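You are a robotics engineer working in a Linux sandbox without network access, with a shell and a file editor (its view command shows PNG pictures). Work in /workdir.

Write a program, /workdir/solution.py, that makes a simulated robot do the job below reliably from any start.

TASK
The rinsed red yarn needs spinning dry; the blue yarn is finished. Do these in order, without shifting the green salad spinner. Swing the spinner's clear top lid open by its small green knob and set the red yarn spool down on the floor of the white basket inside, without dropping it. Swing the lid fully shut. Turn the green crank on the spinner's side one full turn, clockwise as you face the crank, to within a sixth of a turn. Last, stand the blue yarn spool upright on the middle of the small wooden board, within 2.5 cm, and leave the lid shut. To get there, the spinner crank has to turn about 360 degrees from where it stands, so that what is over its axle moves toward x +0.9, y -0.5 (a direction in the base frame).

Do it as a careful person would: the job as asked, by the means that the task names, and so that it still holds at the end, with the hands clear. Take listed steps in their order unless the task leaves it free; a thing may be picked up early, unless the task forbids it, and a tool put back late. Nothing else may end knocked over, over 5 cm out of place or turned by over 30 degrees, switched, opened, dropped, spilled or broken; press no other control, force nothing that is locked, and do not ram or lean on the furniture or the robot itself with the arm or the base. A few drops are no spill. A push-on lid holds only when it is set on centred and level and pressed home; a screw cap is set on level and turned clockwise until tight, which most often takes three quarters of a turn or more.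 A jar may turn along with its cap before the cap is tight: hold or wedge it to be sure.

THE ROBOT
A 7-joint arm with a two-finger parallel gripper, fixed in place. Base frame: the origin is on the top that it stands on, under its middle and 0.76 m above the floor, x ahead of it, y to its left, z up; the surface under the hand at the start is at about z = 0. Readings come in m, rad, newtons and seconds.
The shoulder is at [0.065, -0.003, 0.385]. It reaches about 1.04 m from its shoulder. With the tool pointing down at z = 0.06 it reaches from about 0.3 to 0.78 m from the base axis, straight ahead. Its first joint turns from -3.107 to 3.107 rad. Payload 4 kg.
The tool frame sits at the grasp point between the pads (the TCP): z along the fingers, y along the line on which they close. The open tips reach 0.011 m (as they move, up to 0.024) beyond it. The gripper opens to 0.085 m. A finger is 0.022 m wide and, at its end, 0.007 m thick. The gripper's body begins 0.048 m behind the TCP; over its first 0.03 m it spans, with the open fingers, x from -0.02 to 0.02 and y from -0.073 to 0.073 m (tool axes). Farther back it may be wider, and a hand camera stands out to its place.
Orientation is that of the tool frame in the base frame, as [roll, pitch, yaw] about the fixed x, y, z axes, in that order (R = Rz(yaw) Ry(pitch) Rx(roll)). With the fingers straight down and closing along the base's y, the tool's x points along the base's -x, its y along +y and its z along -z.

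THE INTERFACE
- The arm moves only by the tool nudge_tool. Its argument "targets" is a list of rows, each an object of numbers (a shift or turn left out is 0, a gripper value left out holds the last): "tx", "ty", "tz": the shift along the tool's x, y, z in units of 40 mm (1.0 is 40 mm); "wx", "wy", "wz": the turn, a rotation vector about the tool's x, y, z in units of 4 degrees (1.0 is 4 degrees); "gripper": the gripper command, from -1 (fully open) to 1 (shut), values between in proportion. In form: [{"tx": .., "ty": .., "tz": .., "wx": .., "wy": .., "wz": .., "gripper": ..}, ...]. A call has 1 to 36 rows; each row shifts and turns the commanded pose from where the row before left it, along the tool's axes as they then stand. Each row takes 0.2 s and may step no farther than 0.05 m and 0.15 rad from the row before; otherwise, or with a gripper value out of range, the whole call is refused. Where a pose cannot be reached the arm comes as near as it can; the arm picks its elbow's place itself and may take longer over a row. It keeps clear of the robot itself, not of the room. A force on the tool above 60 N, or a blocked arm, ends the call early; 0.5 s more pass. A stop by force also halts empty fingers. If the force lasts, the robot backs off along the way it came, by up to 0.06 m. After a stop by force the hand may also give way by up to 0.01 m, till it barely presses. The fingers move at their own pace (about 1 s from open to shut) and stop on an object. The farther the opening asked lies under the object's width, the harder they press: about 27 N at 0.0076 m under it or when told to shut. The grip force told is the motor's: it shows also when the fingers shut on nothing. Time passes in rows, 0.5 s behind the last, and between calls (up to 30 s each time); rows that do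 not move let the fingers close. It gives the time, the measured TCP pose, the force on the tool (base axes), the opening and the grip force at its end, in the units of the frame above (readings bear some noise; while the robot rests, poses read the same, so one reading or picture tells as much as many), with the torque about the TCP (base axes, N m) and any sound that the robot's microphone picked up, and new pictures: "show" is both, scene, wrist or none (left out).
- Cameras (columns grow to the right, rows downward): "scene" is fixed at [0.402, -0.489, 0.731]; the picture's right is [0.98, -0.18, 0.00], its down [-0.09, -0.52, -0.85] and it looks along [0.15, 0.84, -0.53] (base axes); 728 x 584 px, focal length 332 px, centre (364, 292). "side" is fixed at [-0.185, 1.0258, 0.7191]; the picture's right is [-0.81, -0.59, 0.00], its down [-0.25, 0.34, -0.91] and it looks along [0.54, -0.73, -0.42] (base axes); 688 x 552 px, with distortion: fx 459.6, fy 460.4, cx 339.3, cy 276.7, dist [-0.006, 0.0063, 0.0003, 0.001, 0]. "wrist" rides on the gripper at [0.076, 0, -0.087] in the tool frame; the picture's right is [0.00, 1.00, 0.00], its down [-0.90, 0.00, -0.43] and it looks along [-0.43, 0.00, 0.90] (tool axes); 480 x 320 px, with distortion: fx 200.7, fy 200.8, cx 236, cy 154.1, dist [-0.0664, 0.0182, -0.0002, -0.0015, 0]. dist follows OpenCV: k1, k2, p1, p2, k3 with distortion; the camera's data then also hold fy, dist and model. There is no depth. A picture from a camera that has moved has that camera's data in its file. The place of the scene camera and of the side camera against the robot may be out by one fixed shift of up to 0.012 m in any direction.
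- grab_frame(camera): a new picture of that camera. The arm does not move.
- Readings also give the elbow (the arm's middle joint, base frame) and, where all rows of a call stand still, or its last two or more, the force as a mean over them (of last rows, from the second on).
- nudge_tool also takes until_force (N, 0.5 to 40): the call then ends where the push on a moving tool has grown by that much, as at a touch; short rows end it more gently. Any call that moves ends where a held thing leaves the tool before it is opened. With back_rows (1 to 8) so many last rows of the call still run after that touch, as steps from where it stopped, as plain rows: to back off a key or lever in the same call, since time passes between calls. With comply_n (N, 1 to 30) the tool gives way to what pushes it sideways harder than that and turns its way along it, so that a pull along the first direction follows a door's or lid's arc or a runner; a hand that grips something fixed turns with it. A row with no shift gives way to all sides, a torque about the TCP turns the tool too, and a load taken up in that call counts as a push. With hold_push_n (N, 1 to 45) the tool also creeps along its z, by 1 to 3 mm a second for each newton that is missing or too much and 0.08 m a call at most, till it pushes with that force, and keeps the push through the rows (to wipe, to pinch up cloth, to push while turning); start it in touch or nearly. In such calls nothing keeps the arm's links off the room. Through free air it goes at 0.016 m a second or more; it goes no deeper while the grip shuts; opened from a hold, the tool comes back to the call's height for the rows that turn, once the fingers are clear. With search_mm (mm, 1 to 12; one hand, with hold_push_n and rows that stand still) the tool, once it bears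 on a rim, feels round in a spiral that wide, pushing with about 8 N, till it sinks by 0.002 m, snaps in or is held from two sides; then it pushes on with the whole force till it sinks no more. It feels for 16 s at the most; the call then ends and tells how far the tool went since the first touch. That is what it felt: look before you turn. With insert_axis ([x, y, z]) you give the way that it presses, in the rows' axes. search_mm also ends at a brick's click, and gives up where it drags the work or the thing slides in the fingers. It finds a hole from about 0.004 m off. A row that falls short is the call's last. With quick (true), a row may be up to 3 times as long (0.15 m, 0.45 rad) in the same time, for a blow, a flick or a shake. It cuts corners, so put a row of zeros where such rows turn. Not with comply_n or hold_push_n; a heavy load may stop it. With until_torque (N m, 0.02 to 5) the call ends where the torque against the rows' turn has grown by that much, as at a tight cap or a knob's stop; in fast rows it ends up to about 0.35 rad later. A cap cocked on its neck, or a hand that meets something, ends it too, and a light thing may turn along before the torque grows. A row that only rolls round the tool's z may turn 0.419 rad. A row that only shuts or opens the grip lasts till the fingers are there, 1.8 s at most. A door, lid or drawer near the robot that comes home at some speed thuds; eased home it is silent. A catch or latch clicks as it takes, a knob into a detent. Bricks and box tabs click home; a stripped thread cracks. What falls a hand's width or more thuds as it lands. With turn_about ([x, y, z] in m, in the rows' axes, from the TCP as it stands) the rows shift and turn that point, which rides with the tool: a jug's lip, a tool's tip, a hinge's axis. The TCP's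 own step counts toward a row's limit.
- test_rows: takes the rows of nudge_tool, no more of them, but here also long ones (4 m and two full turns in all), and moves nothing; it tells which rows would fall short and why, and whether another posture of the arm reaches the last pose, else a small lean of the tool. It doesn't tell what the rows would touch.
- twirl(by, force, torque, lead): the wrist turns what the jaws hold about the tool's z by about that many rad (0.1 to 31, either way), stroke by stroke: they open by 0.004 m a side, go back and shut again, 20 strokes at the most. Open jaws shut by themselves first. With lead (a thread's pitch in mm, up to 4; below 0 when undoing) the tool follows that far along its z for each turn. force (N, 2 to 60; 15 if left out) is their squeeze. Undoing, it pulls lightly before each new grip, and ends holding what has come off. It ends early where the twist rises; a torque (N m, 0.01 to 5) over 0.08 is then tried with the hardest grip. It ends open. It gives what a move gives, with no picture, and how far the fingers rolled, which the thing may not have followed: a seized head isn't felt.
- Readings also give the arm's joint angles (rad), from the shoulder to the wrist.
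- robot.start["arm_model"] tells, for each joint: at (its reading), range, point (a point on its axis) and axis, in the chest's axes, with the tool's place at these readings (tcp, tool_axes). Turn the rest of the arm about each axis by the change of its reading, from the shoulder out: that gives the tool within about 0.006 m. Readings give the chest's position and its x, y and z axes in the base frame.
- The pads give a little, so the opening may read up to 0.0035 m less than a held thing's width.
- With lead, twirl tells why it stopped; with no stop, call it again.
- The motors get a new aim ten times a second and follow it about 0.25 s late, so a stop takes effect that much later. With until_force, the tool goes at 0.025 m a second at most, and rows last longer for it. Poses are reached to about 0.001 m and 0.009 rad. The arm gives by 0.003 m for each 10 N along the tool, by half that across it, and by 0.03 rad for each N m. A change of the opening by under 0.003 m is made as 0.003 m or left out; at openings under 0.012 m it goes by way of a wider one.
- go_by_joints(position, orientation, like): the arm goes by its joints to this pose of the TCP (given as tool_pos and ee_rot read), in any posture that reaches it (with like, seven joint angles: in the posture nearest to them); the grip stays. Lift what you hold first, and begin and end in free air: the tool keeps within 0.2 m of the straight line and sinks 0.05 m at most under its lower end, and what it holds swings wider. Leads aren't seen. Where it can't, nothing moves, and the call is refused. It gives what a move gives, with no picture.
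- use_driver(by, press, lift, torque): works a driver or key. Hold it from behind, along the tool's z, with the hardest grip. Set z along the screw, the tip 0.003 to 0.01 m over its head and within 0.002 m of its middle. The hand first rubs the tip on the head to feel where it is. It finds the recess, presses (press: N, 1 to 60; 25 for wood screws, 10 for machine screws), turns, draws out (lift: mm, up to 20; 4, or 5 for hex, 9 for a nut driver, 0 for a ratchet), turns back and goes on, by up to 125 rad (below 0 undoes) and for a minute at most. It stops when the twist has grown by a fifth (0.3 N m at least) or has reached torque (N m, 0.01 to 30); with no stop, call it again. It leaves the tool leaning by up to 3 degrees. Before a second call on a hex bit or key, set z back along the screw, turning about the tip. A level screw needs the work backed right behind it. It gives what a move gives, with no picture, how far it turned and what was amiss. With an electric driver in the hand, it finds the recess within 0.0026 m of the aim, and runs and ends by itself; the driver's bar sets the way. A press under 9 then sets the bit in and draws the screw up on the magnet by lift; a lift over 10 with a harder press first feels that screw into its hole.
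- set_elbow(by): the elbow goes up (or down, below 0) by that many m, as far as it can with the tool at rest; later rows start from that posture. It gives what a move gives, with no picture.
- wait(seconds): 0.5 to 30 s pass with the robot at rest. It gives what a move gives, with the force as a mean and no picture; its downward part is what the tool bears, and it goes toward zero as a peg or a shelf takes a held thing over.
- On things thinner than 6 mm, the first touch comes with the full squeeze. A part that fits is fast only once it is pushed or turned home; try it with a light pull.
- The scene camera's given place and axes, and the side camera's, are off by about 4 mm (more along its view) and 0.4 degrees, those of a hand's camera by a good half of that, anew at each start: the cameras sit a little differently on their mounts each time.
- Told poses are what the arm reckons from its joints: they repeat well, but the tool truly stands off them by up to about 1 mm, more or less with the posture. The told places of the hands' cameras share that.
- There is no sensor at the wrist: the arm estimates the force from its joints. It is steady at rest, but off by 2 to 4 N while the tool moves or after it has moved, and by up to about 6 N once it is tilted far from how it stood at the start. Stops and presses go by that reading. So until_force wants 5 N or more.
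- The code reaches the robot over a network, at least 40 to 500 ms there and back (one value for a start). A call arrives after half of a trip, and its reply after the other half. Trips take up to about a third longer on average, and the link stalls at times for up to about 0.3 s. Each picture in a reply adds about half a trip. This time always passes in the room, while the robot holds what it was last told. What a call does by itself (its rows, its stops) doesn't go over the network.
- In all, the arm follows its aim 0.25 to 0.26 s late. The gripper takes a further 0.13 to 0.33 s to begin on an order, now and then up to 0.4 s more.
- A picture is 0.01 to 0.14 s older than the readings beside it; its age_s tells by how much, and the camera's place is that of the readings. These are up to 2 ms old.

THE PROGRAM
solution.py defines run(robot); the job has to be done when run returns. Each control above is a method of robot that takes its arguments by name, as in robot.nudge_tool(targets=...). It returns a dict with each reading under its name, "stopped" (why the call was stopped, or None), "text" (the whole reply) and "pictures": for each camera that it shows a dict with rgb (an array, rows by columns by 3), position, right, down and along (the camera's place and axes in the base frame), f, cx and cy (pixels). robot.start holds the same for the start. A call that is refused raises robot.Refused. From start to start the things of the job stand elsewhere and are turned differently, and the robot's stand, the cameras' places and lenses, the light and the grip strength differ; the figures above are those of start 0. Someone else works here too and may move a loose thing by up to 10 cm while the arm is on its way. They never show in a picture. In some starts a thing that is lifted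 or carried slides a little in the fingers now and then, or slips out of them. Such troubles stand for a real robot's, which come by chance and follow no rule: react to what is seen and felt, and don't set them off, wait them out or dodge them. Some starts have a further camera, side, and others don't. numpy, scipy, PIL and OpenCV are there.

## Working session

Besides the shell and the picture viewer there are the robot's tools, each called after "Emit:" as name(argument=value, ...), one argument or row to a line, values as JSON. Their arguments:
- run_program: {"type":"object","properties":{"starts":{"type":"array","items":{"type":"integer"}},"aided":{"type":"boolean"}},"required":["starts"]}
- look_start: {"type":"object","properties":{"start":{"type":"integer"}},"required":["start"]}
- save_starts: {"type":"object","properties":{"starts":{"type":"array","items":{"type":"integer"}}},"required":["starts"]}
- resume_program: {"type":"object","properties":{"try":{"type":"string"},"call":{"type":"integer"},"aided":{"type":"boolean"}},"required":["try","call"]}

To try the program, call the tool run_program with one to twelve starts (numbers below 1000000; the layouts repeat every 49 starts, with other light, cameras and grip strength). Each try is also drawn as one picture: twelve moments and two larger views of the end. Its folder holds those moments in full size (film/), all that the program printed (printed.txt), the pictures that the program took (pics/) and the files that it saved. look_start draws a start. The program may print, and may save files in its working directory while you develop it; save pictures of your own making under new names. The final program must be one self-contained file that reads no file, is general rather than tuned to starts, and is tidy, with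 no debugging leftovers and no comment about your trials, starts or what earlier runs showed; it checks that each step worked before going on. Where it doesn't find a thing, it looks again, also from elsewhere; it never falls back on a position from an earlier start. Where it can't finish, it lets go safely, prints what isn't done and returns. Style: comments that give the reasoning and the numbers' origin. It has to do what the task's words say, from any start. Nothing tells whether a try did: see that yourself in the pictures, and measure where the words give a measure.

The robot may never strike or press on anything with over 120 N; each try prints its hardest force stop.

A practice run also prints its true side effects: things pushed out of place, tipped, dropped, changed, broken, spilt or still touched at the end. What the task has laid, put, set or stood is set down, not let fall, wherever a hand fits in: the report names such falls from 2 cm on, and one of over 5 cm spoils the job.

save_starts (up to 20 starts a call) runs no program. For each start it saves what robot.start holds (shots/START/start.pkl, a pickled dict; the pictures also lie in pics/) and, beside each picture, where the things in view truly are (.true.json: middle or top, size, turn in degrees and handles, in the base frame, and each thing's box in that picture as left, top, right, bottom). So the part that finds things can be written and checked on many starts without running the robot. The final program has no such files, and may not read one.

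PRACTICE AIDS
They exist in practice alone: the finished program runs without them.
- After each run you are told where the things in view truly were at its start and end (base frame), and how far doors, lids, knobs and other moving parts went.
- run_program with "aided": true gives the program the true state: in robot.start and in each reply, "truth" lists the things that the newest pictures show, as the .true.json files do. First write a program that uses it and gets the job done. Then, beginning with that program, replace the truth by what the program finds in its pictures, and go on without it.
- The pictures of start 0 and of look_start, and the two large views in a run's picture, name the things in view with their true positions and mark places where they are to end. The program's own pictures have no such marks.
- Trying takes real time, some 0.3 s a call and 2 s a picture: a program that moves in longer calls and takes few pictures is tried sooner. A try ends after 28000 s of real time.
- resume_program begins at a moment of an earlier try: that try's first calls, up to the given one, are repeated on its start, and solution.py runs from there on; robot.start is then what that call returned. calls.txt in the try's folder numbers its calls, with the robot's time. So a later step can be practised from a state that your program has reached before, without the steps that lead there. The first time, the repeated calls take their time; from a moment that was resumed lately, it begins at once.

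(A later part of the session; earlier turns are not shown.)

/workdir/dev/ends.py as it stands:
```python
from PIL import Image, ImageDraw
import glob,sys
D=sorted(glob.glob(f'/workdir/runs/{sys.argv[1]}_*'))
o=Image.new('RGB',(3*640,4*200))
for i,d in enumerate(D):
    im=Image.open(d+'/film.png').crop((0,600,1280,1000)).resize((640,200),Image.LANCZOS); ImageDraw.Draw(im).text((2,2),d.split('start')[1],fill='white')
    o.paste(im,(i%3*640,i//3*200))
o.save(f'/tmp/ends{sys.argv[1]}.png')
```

View /tmp/ends044.png

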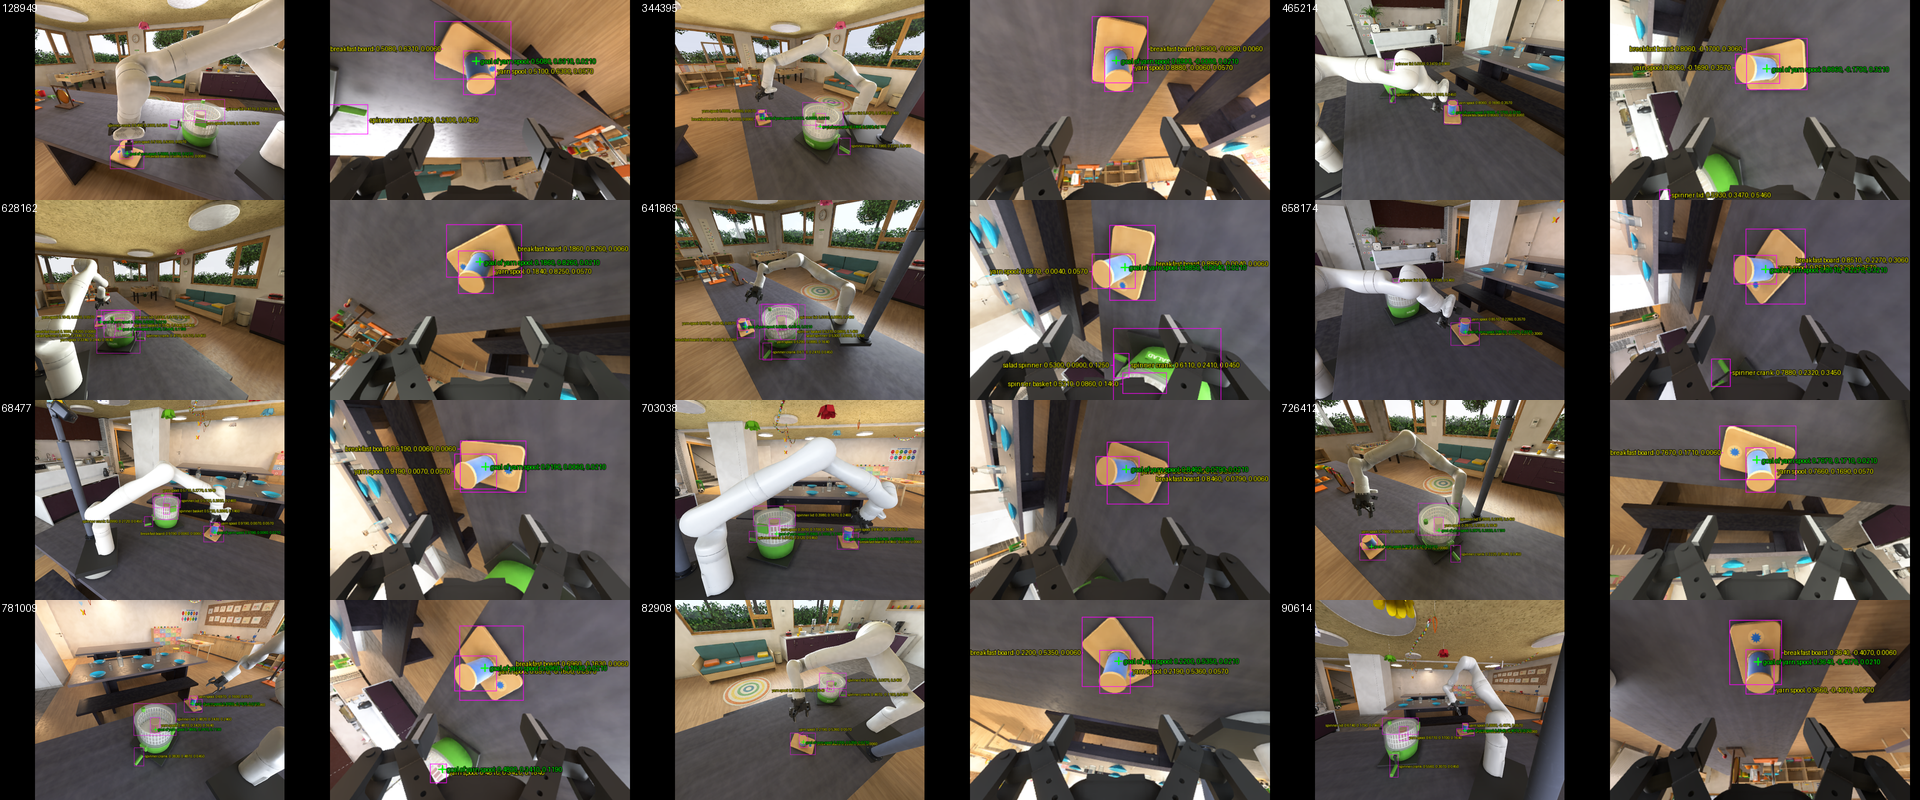

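Emit:
run_program(
  starts=[369418,245010,448990,796020,606845,876758,623558,896398,456773,797056,227376,643654],
)

```text
start 369418: the program ran to its end; ended at 388 s after 206 calls; force stops 0; side effects: none; picture: runs/045_start369418/film.png
truly, at the start (base frame, m): spinner lid middle [0.443, 0.219, 0.246], turned to -0.0 degrees (shut 0.0, open 95.0); yarn spool middle [0.656, 0.099, 0.045], turned -69.0 degrees; spinner basket top [0.442, 0.221, 0.119], turned 31.0 degrees; spinner crank middle [0.591, 0.312, 0.045], turned to -0.0 degrees (shut 0.0, open 360.0); yarn spool middle [0.464, -0.181, 0.045], turned 124.0 degrees; breakfast board middle [0.735, -0.109, 0.006], turned -29.0 degrees
truly, at the end (base frame, m): spinner lid middle [0.447, 0.217, 0.246], turned to -0.0 degrees (shut 0.0, open 95.0); yarn spool middle [0.447, 0.22, 0.164], turned -54.0 degrees; spinner crank middle [0.595, 0.31, 0.045], turned to 361.3 degrees (shut 0.0, open 360.0); yarn spool middle [0.734, -0.108, 0.057], turned -95.0 degrees; breakfast board middle [0.735, -0.109, 0.006], turned -29.0 degrees
truly, parts that move: spinner lid turns from 0 (shut) to 95 (open) degrees: -0 at the start, -0 to 91.7 on the way, -0 at the end; spinner crank turns from 0 (shut) to 360 (open) degrees: -0 at the start, -0 to 361.3 on the way, 361.3 at the end; spinner basket turns from 0 (shut) to 360 (open) degrees: -0 at the start, -0 to 0.7 on the way, 0.7 at the end; spinner basket turns from 0 (shut) to 360 (open) degrees: -0 at the start, -0 to 2167.9 on the way, 2167.9 at the end; spinner basket turns from 0 (shut) to 360 (open) degrees: 0.7 at the start, 0.7 to 0.7 on the way, 0.7 at the end; spinner basket turns from 0 (shut) to 360 (open)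 degrees: 0.7 at the start, 0.7 to 5.1 on the way, 5.1 at the end; spinner basket turns from 0 (shut) to 360 (open) degrees: 334.7 at the start, 334.7 to 355.4 on the way, 355.4 at the end; spinner basket turns from 0 (shut) to 360 (open) degrees: 681.2 at the start, 681.2 to 681.2 on the way, 681.2 at the end
All done.

start 245010: the program ran to its end; ended at 472 s after 225 calls; force stops 0; side effects: none; picture: runs/045_start245010/film.png
truly, at the start (base frame, m): spinner lid middle [0.61, -0.051, 0.246], turned to -0.0 degrees (shut 0.0, open 95.0); yarn spool middle [0.697, -0.315, 0.045], turned -85.0 degrees; spinner basket top [0.611, -0.048, 0.119], turned -24.0 degrees; spinner crank middle [0.771, -0.118, 0.045], turned to -0.0 degrees (shut 0.0, open 360.0); yarn spool middle [0.371, -0.372, 0.045], turned -53.0 degrees; breakfast board middle [0.591, -0.518, 0.006], turned -94.0 degrees
truly, at the end (base frame, m): spinner lid middle [0.608, -0.051, 0.246], turned to -0.0 degrees (shut 0.0, open 95.0); yarn spool middle [0.607, -0.048, 0.164], turned 9.0 degrees; spinner basket top [0.609, -0.048, 0.119], turned -59.0 degrees; spinner crank middle [0.77, -0.115, 0.045], turned to 354.2 degrees (shut 0.0, open 360.0); yarn spool middle [0.588, -0.518, 0.057], turned 170.0 degrees; breakfast board middle [0.591, -0.518, 0.006], turned -93.0 degrees
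truly, parts that move: spinner lid turns from 0 (shut) to 95 (open) degrees: -0 at the start, -0 to 93.5 on the way, -0 at the end; spinner crank turns from 0 (shut) to 360 (open) degrees: -0 at the start, -0 to 354.3 on the way, 354.2 at the end; spinner basket turns from 0 (shut) to 360 (open) degrees: -0 at the start, -0 to -0 on the way, -0 at the end; spinner basket turns from 0 (shut) to 360 (open) degrees: -0 at the start, -0 to 0.4 on the way, 0.4 at the end; spinner basket turns from 0 (shut) to 360 (open) degrees: -0 at the start, -0 to 1615.3 on the way, 1615.3 at the end; spinner basket turns from 0 (shut) to 360 (open) degrees: 896.7 at the start, 896.7 to 896.8 on the way, 896.8 at the end; spinner basket turns from 0 (shut) to 360 (open) degrees: 1229.5 at the start, 1229.5 to 1254.3 on the way, 1254.3 at the end; spinner basket turns from 0 (shut) to 360 (open) degrees: 1615.3 at the start, 1615.3 to 1616.3 on the way, 1616.3 at the end
All done.

start 448990: the program ran to its end; ended at 388 s after 201 calls; force stops 0; side effects: none; picture: runs/045_start448990/film.png
truly, at the start (base frame, m): spinner lid middle [0.354, -0.113, 0.246], turned to -0.0 degrees (shut 0.0, open 95.0); yarn spool middle [0.505, 0.184, 0.045], turned 156.0 degrees; spinner basket top [0.351, -0.112, 0.119], turned 84.0 degrees; spinner crank middle [0.369, 0.061, 0.045], turned to -0.0 degrees (shut 0.0, open 360.0); yarn spool middle [0.692, 0.109, 0.045], turned 75.0 degrees; breakfast board middle [0.66, 0.44, 0.006], turned 89.0 degrees; spinner basket middle [0.351, -0.112, 0.146], turned to -0.0 degrees (shut 0.0, open 360.0)
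truly, at the end (base frame, m): spinner lid middle [0.355, -0.112, 0.246], turned to -0.0 degrees (shut 0.0, open 95.0); yarn spool middle [0.354, -0.111, 0.164], turned -99.0 degrees; spinner crank middle [0.371, 0.061, 0.045], turned to 361.4 degrees (shut 0.0, open 360.0); yarn spool middle [0.662, 0.441, 0.057], turned 156.0 degrees; breakfast board middle [0.66, 0.44, 0.006], turned 89.0 degrees
truly, parts that move: spinner lid turns from 0 (shut) to 95 (open) degrees: -0 at the start, -0 to 92.1 on the way, -0 at the end; spinner crank turns from 0 (shut) to 360 (open) degrees: -0 at the start, -0 to 361.4 on the way, 361.4 at the end; spinner basket turns from 0 (shut) to 360 (open) degrees: -0 at the start, -0.1 to -0 on the way, 0 at the end; spinner basket turns from 0 (shut) to 360 (open) degrees: -0 at the start, -0 to -0 on the way, -0 at the end; spinner basket turns from 0 (shut) to 360 (open) degrees: -0 at the start, -0.1 to 2168.6 on the way, 2168.6 at the end; spinner basket turns from 0 (shut) to 360 (open) degrees: 325.7 at the start, 325.7 to 350.3 on the way, 350.3 at the end
All done.

start 796020: the program ran to its end; ended at 429 s after 206 calls; force stops 0; side effects: none; picture: runs/045_start796020/film.png
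truly, at the start (base frame, m): spinner lid middle [0.426, 0.016, 0.246], turned to -0.0 degrees (shut 0.0, open 95.0); yarn spool middle [0.47, 0.331, 0.045], turned 43.0 degrees; spinner basket top [0.424, 0.015, 0.119], turned 125.0 degrees; spinner crank middle [0.323, 0.158, 0.045], turned to -0.0 degrees (shut 0.0, open 360.0); yarn spool middle [0.728, 0.297, 0.045], turned 15.0 degrees; breakfast board middle [0.517, 0.641, 0.006], turned 70.0 degrees
truly, at the end (base frame, m): spinner lid middle [0.427, 0.016, 0.246], turned to -0.0 degrees (shut 0.0, open 95.0); yarn spool middle [0.427, 0.016, 0.164], turned -52.0 degrees; spinner basket top [0.424, 0.014, 0.119], turned 125.0 degrees; spinner crank middle [0.324, 0.157, 0.045], turned to 360.0 degrees (shut 0.0, open 360.0); yarn spool middle [0.517, 0.642, 0.057], turned 76.0 degrees; breakfast board middle [0.517, 0.641, 0.006], turned 70.0 degrees
truly, parts that move: spinner lid turns from 0 (shut) to 95 (open) degrees: -0 at the start, -0 to 92.3 on the way, -0 at the end; spinner crank turns from 0 (shut) to 360 (open) degrees: -0 at the start, -0 to 360.2 on the way, 360 at the end; spinner basket turns from 0 (shut) to 360 (open) degrees: -0 at the start, -0 to -0 on the way, -0 at the end; spinner basket turns from 0 (shut) to 360 (open) degrees: -0 at the start, -0.2 to -0 on the way, -0.2 at the end; spinner basket turns from 0 (shut) to 360 (open) degrees: -0 at the start, -0.2 to 2161.3 on the way, 2160 at the end; spinner basket turns from 0 (shut) to 360 (open) degrees: -0.2 at the start, -0.2 to -0.2 on the way, -0.2 at the end; spinner basket turns from 0 (shut) to 360 (open) degrees: 1444.8 at the start, 1444.8 to 1446.4 on the way, 1446.4 at the end; spinner basket turns from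 0 (shut) to 360 (open) degrees: 1782.9 at the start, 1782.9 to 2160 on the way, 2160 at the end
All done.

start 606845: the program ran to its end; ended at 513 s after 209 calls; force stops 0; side effects: none; picture: runs/045_start606845/film.png
truly, at the start (base frame, m): spinner lid middle [0.337, 0.392, 0.246], turned to -0.0 degrees (shut 0.0, open 95.0); yarn spool middle [0.078, 0.564, 0.045], turned -125.0 degrees; spinner basket top [0.339, 0.394, 0.119], turned -61.0 degrees; spinner crank middle [0.423, 0.241, 0.045], turned to -0.0 degrees (shut 0.0, open 360.0); yarn spool middle [0.443, 0.667, 0.045], turned 25.0 degrees; breakfast board middle [-0.021, 0.784, 0.006], turned -92.0 degrees; spinner basket middle [0.339, 0.394, 0.146], turned to -0.0 degrees (shut 0.0, open 360.0)
truly, at the end (base frame, m): spinner lid middle [0.335, 0.391, 0.246], turned to -0.0 degrees (shut 0.0, open 95.0); yarn spool middle [0.337, 0.392, 0.164], turned -169.0 degrees; spinner crank middle [0.42, 0.238, 0.045], turned to 359.3 degrees (shut 0.0, open 360.0); yarn spool middle [-0.022, 0.784, 0.057], turned 128.0 degrees; breakfast board middle [-0.021, 0.784, 0.006], turned -92.0 degrees; spinner basket middle [0.338, 0.392, 0.146], turned to 2155.9 degrees (shut 0.0, open 360.0)
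truly, parts that move: spinner lid turns from 0 (shut) to 95 (open) degrees: -0 at the start, -0 to 92.4 on the way, -0 at the end; spinner crank turns from 0 (shut) to 360 (open) degrees: -0 at the start, -0.5 to 359.3 on the way, 359.3 at the end; spinner basket turns from 0 (shut) to 360 (open) degrees: -0 at the start, -0 to -0 on the way, 0 at the end; spinner basket turns from 0 (shut) to 360 (open) degrees: 0 at the start, 0 to 0.8 on the way, 0.8 at the end; spinner basket turns from 0 (shut) to 360 (open) degrees: 0.8 at the start, -3 to 355.7 on the way, 355.7 at the end; spinner basket turns from 0 (shut) to 360 (open) degrees: 0.8 at the start, 0.8 to 0.8 on the way, 0.8 at the end; spinner basket turns from 0 (shut) to 360 (open) degrees: 692.9 at the start, 692.9 to 720.3 on the way, 720.3 at the end; spinner basket turns from 0 (shut) to 360 (open) degrees: 1037.1 at the start, 1037.1 to 1059.9 on the way, 1059.9 at the end
All done.

start 876758: the program ran to its end; ended at 445 s after 234 calls; force stops 0; side effects: none; picture: runs/045_start876758/film.png
truly, at the start (base frame, m): spinner lid middle [0.352, 0.38, 0.246], turned to -0.0 degrees (shut 0.0, open 95.0); yarn spool middle [0.616, 0.24, 0.045], turned -138.0 degrees; spinner basket top [0.353, 0.377, 0.119], turned -161.0 degrees; spinner crank middle [0.188, 0.32, 0.045], turned to -0.0 degrees (shut 0.0, open 360.0); yarn spool middle [0.389, -0.023, 0.045], turned -66.0 degrees; breakfast board middle [0.808, -0.026, 0.006], turned 69.0 degrees
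truly, at the end (base frame, m): spinner lid middle [0.352, 0.38, 0.246], turned to -0.0 degrees (shut 0.0, open 95.0); yarn spool middle [0.356, 0.377, 0.164], turned 99.0 degrees; spinner basket top [0.353, 0.377, 0.119], turned -149.0 degrees; spinner crank middle [0.188, 0.32, 0.045], turned to 361.8 degrees (shut 0.0, open 360.0); yarn spool middle [0.806, -0.028, 0.057], turned 144.0 degrees; breakfast board middle [0.808, -0.026, 0.006], turned 69.0 degrees
truly, parts that move: spinner lid turns from 0 (shut) to 95 (open) degrees: -0 at the start, -0 to 92.2 on the way, -0 at the end; spinner crank turns from 0 (shut) to 360 (open) degrees: -0 at the start, -0 to 361.8 on the way, 361.8 at the end; spinner basket turns from 0 (shut) to 360 (open) degrees: -0 at the start, -0 to 2171.1 on the way, 2171.1 at the end; spinner basket turns from 0 (shut) to 360 (open) degrees: -0 at the start, -0 to 1677.7 on the way, 1677.7 at the end; spinner basket turns from 0 (shut) to 360 (open) degrees: 331.6 at the start, 331.6 to 697.7 on the way, 691.9 at the end; spinner basket turns from 0 (shut) to 360 (open) degrees: 1005.1 at the start, 1005.1 to 1327.4 on the way, 1327.4 at the end
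All done.

start 623558: the program ran to its end; ended at 442 s after 221 calls; force stops 0; side effects: none; picture: runs/045_start623558/film.png
truly, at the start (base frame, m): spinner lid middle [0.308, 0.203, 0.246], turned to -0.0 degrees (shut 0.0, open 95.0); yarn spool middle [0.607, 0.091, 0.045], turned 42.0 degrees; spinner basket top [0.306, 0.202, 0.119], turned 106.0 degrees; spinner crank middle [0.258, 0.37, 0.045], turned to -0.0 degrees (shut 0.0, open 360.0); yarn spool middle [0.531, -0.146, 0.045], turned -151.0 degrees; breakfast board middle [0.826, 0.078, 0.006], turned 96.0 degrees; spinner basket middle [0.306, 0.202, 0.146], turned to -0.0 degrees (shut 0.0, open 360.0)
truly, at the end (base frame, m): spinner lid middle [0.313, 0.204, 0.246], turned to -0.0 degrees (shut 0.0, open 95.0); yarn spool middle [0.312, 0.203, 0.164], turned 121.0 degrees; spinner crank middle [0.265, 0.371, 0.045], turned to 360.0 degrees (shut 0.0, open 360.0); yarn spool middle [0.826, 0.079, 0.057], turned -47.0 degrees; breakfast board middle [0.826, 0.078, 0.006], turned 96.0 degrees
truly, parts that move: spinner lid turns from 0 (shut) to 95 (open) degrees: -0 at the start, -0 to 91.8 on the way, -0 at the end; spinner crank turns from 0 (shut) to 360 (open) degrees: -0 at the start, -0 to 360 on the way, 360 at the end; spinner basket turns from 0 (shut) to 360 (open) degrees: -0 at the start, -0 to -0 on the way, -0 at the end; spinner basket turns from 0 (shut) to 360 (open) degrees: -0 at the start, -0 to -0 on the way, -0 at the end; spinner basket turns from 0 (shut) to 360 (open) degrees: -0 at the start, -0 to 0.3 on the way, 0.3 at the end; spinner basket turns from 0 (shut) to 360 (open) degrees: 0.3 at the start, 0.3 to 0.3 on the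 way, 0.3 at the end; spinner basket turns from 0 (shut) to 360 (open) degrees: 6.2 at the start, 6.2 to 6.2 on the way, 6.2 at the end; spinner basket turns from 0 (shut) to 360 (open) degrees: 322.7 at the start, 322.7 to 322.7 on the way, 322.7 at the end
All done.

start 896398: the program ran to its end; ended at 434 s after 211 calls; force stops 0; side effects: none; picture: runs/045_start896398/film.png
truly, at the start (base frame, m): spinner lid middle [0.435, -0.026, 0.246], turned to -0.0 degrees (shut 0.0, open 95.0); yarn spool middle [0.788, 0.045, 0.045], turned -44.0 degrees; spinner crank middle [0.352, 0.127, 0.045], turned to -0.0 degrees (shut 0.0, open 360.0); yarn spool middle [0.643, -0.302, 0.045], turned 98.0 degrees; breakfast board middle [0.751, -0.13, 0.006], turned -135.0 degrees; spinner basket middle [0.432, -0.028, 0.146], turned to -0.0 degrees (shut 0.0, open 360.0)
truly, at the end (base frame, m): spinner lid middle [0.435, -0.027, 0.246], turned to -0.0 degrees (shut 0.0, open 95.0); yarn spool middle [0.431, -0.045, 0.164], turned -109.0 degrees; spinner basket top [0.433, -0.028, 0.119], turned 133.0 degrees; spinner crank middle [0.355, 0.128, 0.045], turned to 362.6 degrees (shut 0.0, open 360.0); yarn spool middle [0.754, -0.129, 0.057], turned 143.0 degrees; breakfast board middle [0.751, -0.13, 0.006], turned -135.0 degrees; spinner basket middle [0.433, -0.028, 0.146], turned to 2175.3 degrees (shut 0.0, open 360.0); salad spinner middle [0.429, -0.027, 0.125], turned 117.0 degrees
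truly, parts that move: spinner lid turns from 0 (shut) to 95 (open) degrees: -0 at the start, -0 to 92.3 on the way, -0 at the end; spinner crank turns from 0 (shut) to 360 (open) degrees: -0 at the start, -0 to 362.6 on the way, 362.6 at the end; spinner basket turns from 0 (shut) to 360 (open) degrees: -0 at the start, -0 to 2175.3 on the way, 2175.3 at the end; spinner basket turns from 0 (shut) to 360 (open) degrees: -0 at the start, -0 to 1815.6 on the way, 1815.6 at the end; spinner basket turns from 0 (shut) to 360 (open) degrees: -0 at the start, -0 to 0.6 on the way, 0.6 at the end; spinner basket turns from 0 (shut) to 360 (open) degrees: 721.2 at the start, 721.2 to 1448.9 on the way, 1448.9 at the end; spinner basket turns from 0 (shut) to 360 (open) degrees: 1071.6 at the start, 1071.6 to 1072.4 on the way, 1072.4 at the end; spinner basket turns from 0 (shut) to 360 (open) degrees: 2152.6 at the start, 2152.6 to 2175.3 on the way, 2175.3 at the end
All done.

start 456773: the program ran to its end; ended at 515 s after 238 calls; force stops 0; side effects: none; picture: runs/045_start456773/film.png
truly, at the start (base frame, m): spinner lid middle [0.582, 0.29, 0.546], turned to -0.0 degrees (shut 0.0, open 95.0); yarn spool middle [0.695, 0.014, 0.345], turned 77.0 degrees; spinner basket top [0.583, 0.293, 0.419], turned -25.0 degrees; spinner crank middle [0.741, 0.219, 0.345], turned to -0.0 degrees (shut 0.0, open 360.0); yarn spool middle [0.562, -0.064, 0.345], turned 9.0 degrees; breakfast board middle [0.995, 0.003, 0.306], turned -14.0 degrees; spinner basket middle [0.583, 0.293, 0.446], turned to -0.0 degrees (shut 0.0, open 360.0)
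truly, at the end (base frame, m): spinner lid middle [0.581, 0.287, 0.546], turned to -0.0 degrees (shut 0.0, open 95.0); yarn spool middle [0.577, 0.292, 0.464], turned 104.0 degrees; spinner crank middle [0.743, 0.222, 0.345], turned to 352.0 degrees (shut 0.0, open 360.0); yarn spool middle [0.991, 0.003, 0.357], turned -42.0 degrees; breakfast board middle [0.995, 0.003, 0.306], turned -14.0 degrees; spinner basket middle [0.582, 0.29, 0.446], turned to 2112.2 degrees (shut 0.0, open 360.0); salad spinner middle [0.586, 0.291, 0.425], turned -25.0 degrees
truly, parts that move: spinner lid turns from 0 (shut) to 95 (open) degrees: -0 at the start, -0 to 83.8 on the way, -0 at the end; spinner crank turns from 0 (shut) to 360 (open) degrees: -0 at the start, -0 to 352 on the way, 352 at the end; spinner basket turns from 0 (shut) to 360 (open) degrees: -0 at the start, -0 to -0 on the way, -0 at the end; spinner basket turns from 0 (shut) to 360 (open) degrees: -0 at the start, -0 to -0 on the way, -0 at the end; spinner basket turns from 0 (shut) to 360 (open) degrees: -0 at the start, -0 to 1591.4 on the way, 1591.4 at the end; spinner basket turns from 0 (shut) to 360 (open) degrees: -0 at the start, -0 to 0.5 on the way, 0.5 at the end; spinner basket turns from 0 (shut) to 360 (open) degrees: -0 at the start, -0 to 2112.2 on the way, 2112.2 at the end; spinner basket turns from 0 (shut) to 360 (open) degrees: 496 at the start, 493.3 to 1314.9 on the way, 1314.9 at the end
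All done.

start 797056: the program ran to its end; ended at 412 s after 211 calls; force stops 0; side effects: none; picture: runs/045_start797056/film.png
truly, at the start (base frame, m): spinner lid middle [0.438, 0.101, 0.246], turned to -0.0 degrees (shut 0.0, open 95.0); yarn spool middle [0.503, 0.491, 0.045], turned -91.0 degrees; spinner basket top [0.436, 0.104, 0.119], turned 30.0 degrees; spinner crank middle [0.588, 0.19, 0.045], turned to -0.0 degrees (shut 0.0, open 360.0); yarn spool middle [0.782, 0.28, 0.045], turned 72.0 degrees; breakfast board middle [0.631, 0.6, 0.006], turned 103.0 degrees
truly, at the end (base frame, m): spinner lid middle [0.438, 0.101, 0.246], turned to -0.0 degrees (shut 0.0, open 95.0); yarn spool middle [0.434, 0.107, 0.164], turned 22.0 degrees; spinner basket top [0.437, 0.104, 0.119], turned 44.0 degrees; spinner crank middle [0.589, 0.188, 0.045], turned to 362.4 degrees (shut 0.0, open 360.0); yarn spool middle [0.631, 0.601, 0.057], turned 140.0 degrees; breakfast board middle [0.631, 0.6, 0.006], turned 103.0 degrees
truly, parts that move: spinner lid turns from 0 (shut) to 95 (open) degrees: -0 at the start, -0 to 91.7 on the way, -0 at the end; spinner crank turns from 0 (shut) to 360 (open) degrees: -0 at the start, -0 to 362.4 on the way, 362.4 at the end; spinner basket turns from 0 (shut) to 360 (open) degrees: -0 at the start, -0 to -0 on the way, -0 at the end; spinner basket turns from 0 (shut) to 360 (open) degrees: 0 at the start, 0 to 0 on the way, 0 at the end; spinner basket turns from 0 (shut) to 360 (open) degrees: 0 at the start, 0 to 685.7 on the way, 685.7 at the end; spinner basket turns from 0 (shut) to 360 (open) degrees: 0 at the start, 0 to 0 on the way, 0 at the end; spinner basket turns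 from 0 (shut) to 360 (open) degrees: 704.4 at the start, 701 to 704.4 on the way, 701 at the end; spinner basket turns from 0 (shut) to 360 (open) degrees: 1038.1 at the start, 1038.1 to 2174.4 on the way, 2174.4 at the end
All done.

start 227376: the program ran to its end; ended at 423 s after 209 calls; force stops 0; side effects: none; picture: runs/045_start227376/film.png
truly, at the start (base frame, m): spinner lid middle [0.53, 0.163, 0.246], turned to -0.0 degrees (shut 0.0, open 95.0); yarn spool middle [0.815, 0.195, 0.045], turned 60.0 degrees; spinner crank middle [0.412, 0.292, 0.045], turned to -0.0 degrees (shut 0.0, open 360.0); yarn spool middle [0.794, -0.131, 0.045], turned 60.0 degrees; breakfast board middle [0.891, 0.035, 0.006], turned 42.0 degrees
truly, at the end (base frame, m): spinner lid middle [0.528, 0.162, 0.246], turned to -0.0 degrees (shut 0.0, open 95.0); yarn spool middle [0.531, 0.143, 0.164], turned 6.0 degrees; spinner crank middle [0.412, 0.292, 0.045], turned to 361.4 degrees (shut 0.0, open 360.0); yarn spool middle [0.892, 0.037, 0.057], turned 45.0 degrees; breakfast board middle [0.891, 0.035, 0.006], turned 42.0 degrees; spinner basket middle [0.526, 0.16, 0.146], turned to 2168.2 degrees (shut 0.0, open 360.0); salad spinner middle [0.522, 0.16, 0.125], turned 131.0 degrees
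truly, parts that move: spinner lid turns from 0 (shut) to 95 (open) degrees: -0 at the start, -0 to 92.1 on the way, -0 at the end; spinner crank turns from 0 (shut) to 360 (open) degrees: -0 at the start, -0 to 361.4 on the way, 361.4 at the end; spinner basket turns from 0 (shut) to 360 (open) degrees: -0 at the start, -0 to 2168.2 on the way, 2168.2 at the end; spinner basket turns from 0 (shut) to 360 (open) degrees: -0 at the start, -0 to -0 on the way, -0 at the end; spinner basket turns from 0 (shut) to 360 (open) degrees: 0 at the start, 0 to 0 on the way, 0 at the end; spinner basket turns from 0 (shut) to 360 (open) degrees: 0.5 at the start, 0.5 to 0.5 on the way, 0.5 at the end; spinner basket turns from 0 (shut) to 360 (open) degrees: 705.7 at the start, 705.6 to 1075.6 on the way, 1075.6 at the end
All done.

start 643654: the program ran to its end; ended at 474 s after 232 calls; force stops 0; side effects: none; picture: runs/045_start643654/film.png
truly, at the start (base frame, m): spinner lid middle [0.31, 0.151, 0.246], turned to -0.0 degrees (shut 0.0, open 95.0); yarn spool middle [0.27, 0.503, 0.045], turned -166.0 degrees; spinner basket top [0.307, 0.151, 0.119], turned 93.0 degrees; spinner crank middle [0.297, 0.325, 0.045], turned to -0.0 degrees (shut 0.0, open 360.0); yarn spool middle [0.456, 0.533, 0.045], turned -37.0 degrees; breakfast board middle [0.041, 0.813, 0.006], turned -125.0 degrees
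truly, at the end (base frame, m): spinner lid middle [0.311, 0.152, 0.246], turned to -0.0 degrees (shut 0.0, open 95.0); yarn spool middle [0.311, 0.15, 0.164], turned 141.0 degrees; spinner basket top [0.308, 0.152, 0.119], turned 96.0 degrees; spinner crank middle [0.297, 0.326, 0.045], turned to 360.3 degrees (shut 0.0, open 360.0); yarn spool middle [0.04, 0.812, 0.057], turned -29.0 degrees; breakfast board middle [0.041, 0.813, 0.006], turned -125.0 degrees
truly, parts that move: spinner lid turns from 0 (shut) to 95 (open) degrees: -0 at the start, -0 to 91.9 on the way, -0 at the end; spinner crank turns from 0 (shut) to 360 (open) degrees: -0 at the start, -0 to 360.3 on the way, 360.3 at the end; spinner basket turns from 0 (shut) to 360 (open) degrees: -0 at the start, -0 to -0 on the way, 0 at the end; spinner basket turns from 0 (shut) to 360 (open) degrees: 0 at the start, 0 to 0.2 on the way, 0.2 at the end; spinner basket turns from 0 (shut) to 360 (open) degrees: 0.1 at the start, 0.1 to 0.1 on the way, 0.1 at the end; spinner basket turns from 0 (shut) to 360 (open) degrees: 0.1 at the start, 0.1 to 4.2 on the way, 4.2 at the end; spinner basket turns from 0 (shut) to 360 (open) degrees: 331.4 at the start, 331.4 to 1410.5 on the way, 1410.5 at the end; spinner basket turns from 0 (shut) to 360 (open) degrees: 699.5 at the start, 699.1 to 2162 on the way, 2162 at the end
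All done.
```

Emit:
run_program(
  starts=[59335],
)

```text
start 59335: the program ran to its end; ended at 458 s after 220 calls; force stops 0; side effects: none; picture: runs/046_start59335/film.png
truly, at the start (base frame, m): spinner lid middle [0.566, 0.364, 0.546], turned to -0.0 degrees (shut 0.0, open 95.0); yarn spool middle [0.868, 0.249, 0.345], turned -105.0 degrees; spinner basket top [0.569, 0.363, 0.419], turned -112.0 degrees; spinner crank middle [0.504, 0.201, 0.345], turned to -0.0 degrees (shut 0.0, open 360.0); yarn spool middle [0.53, 0.077, 0.345], turned 97.0 degrees; breakfast board middle [0.929, -0.055, 0.306], turned -29.0 degrees
truly, at the end (base frame, m): spinner lid middle [0.563, 0.364, 0.546], turned to -0.0 degrees (shut 0.0, open 95.0); yarn spool middle [0.577, 0.395, 0.464], turned -77.0 degrees; spinner crank middle [0.498, 0.202, 0.345], turned to 362.4 degrees (shut 0.0, open 360.0); yarn spool middle [0.929, -0.053, 0.357], turned 33.0 degrees; breakfast board middle [0.929, -0.055, 0.306], turned -29.0 degrees
truly, parts that move: spinner lid turns from 0 (shut) to 95 (open) degrees: -0 at the start, -0 to 92.4 on the way, -0 at the end; spinner crank turns from 0 (shut) to 360 (open) degrees: -0 at the start, -0 to 362.4 on the way, 362.4 at the end; spinner basket turns from 0 (shut) to 360 (open) degrees: -0 at the start, -0 to -0 on the way, -0 at the end; spinner basket turns from 0 (shut) to 360 (open) degrees: -0 at the start, -0 to 0.1 on the way, 0 at the end; spinner basket turns from 0 (shut) to 360 (open) degrees: 0 at the start, 0 to 2174.3 on the way, 2174.3 at the end; spinner basket turns from 0 (shut) to 360 (open) degrees: 0 at the start, 0 to 4.1 on the way, 4.1 at the end; spinner basket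 turns from 0 (shut) to 360 (open) degrees: 715.2 at the start, 713.8 to 1077.8 on the way, 1077.8 at the end; spinner basket turns from 0 (shut) to 360 (open) degrees: 1449.7 at the start, 1447.9 to 1449.7 on the way, 1447.9 at the end
All done.
```

```bash
cd /workdir && python dev/ends.py 045 && md5sum solution.py && cat runs/04[2-6]_*/printed.txt | sort | uniq -c
```

```text
ffc1d5ce5bd67ae6013658bf3f4a2d4c  solution.py
     49 All done.
```

View /tmp/ends045.png

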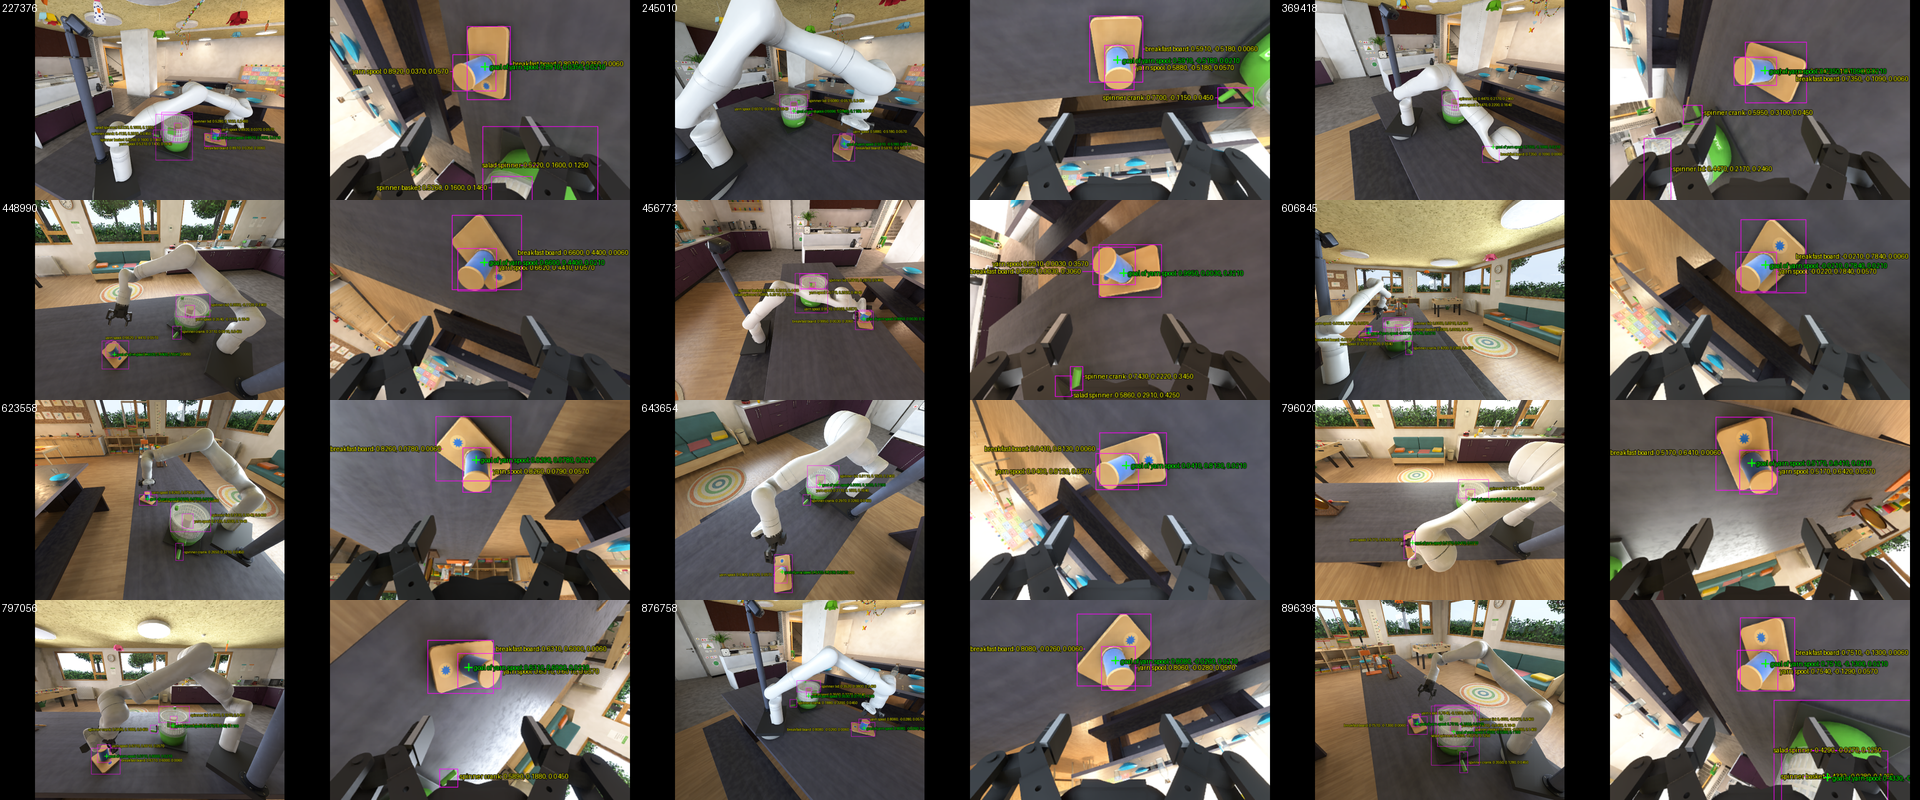

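View /workdir/runs/046_start59335/film.png

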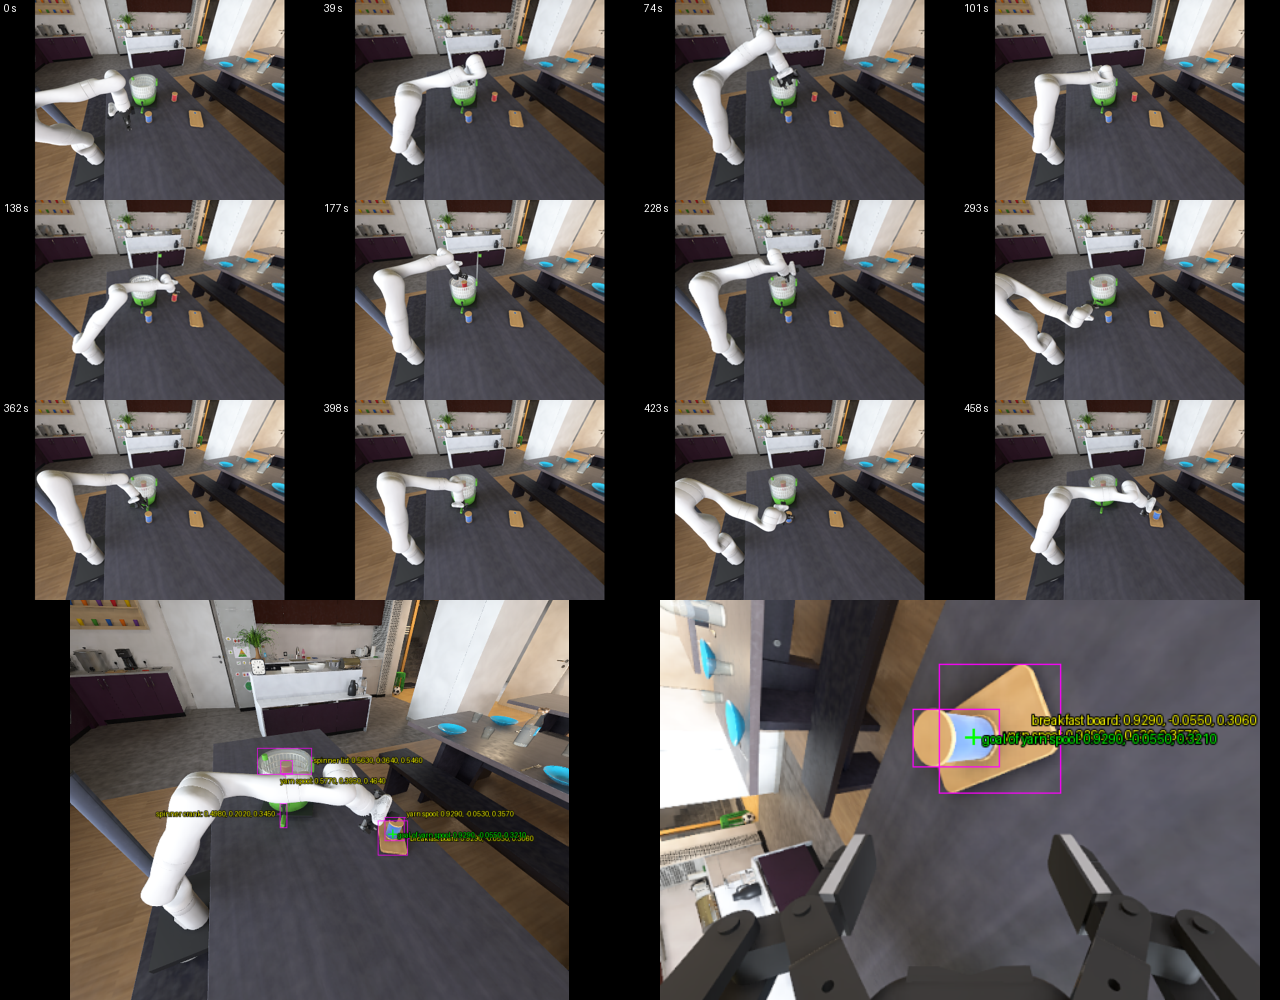

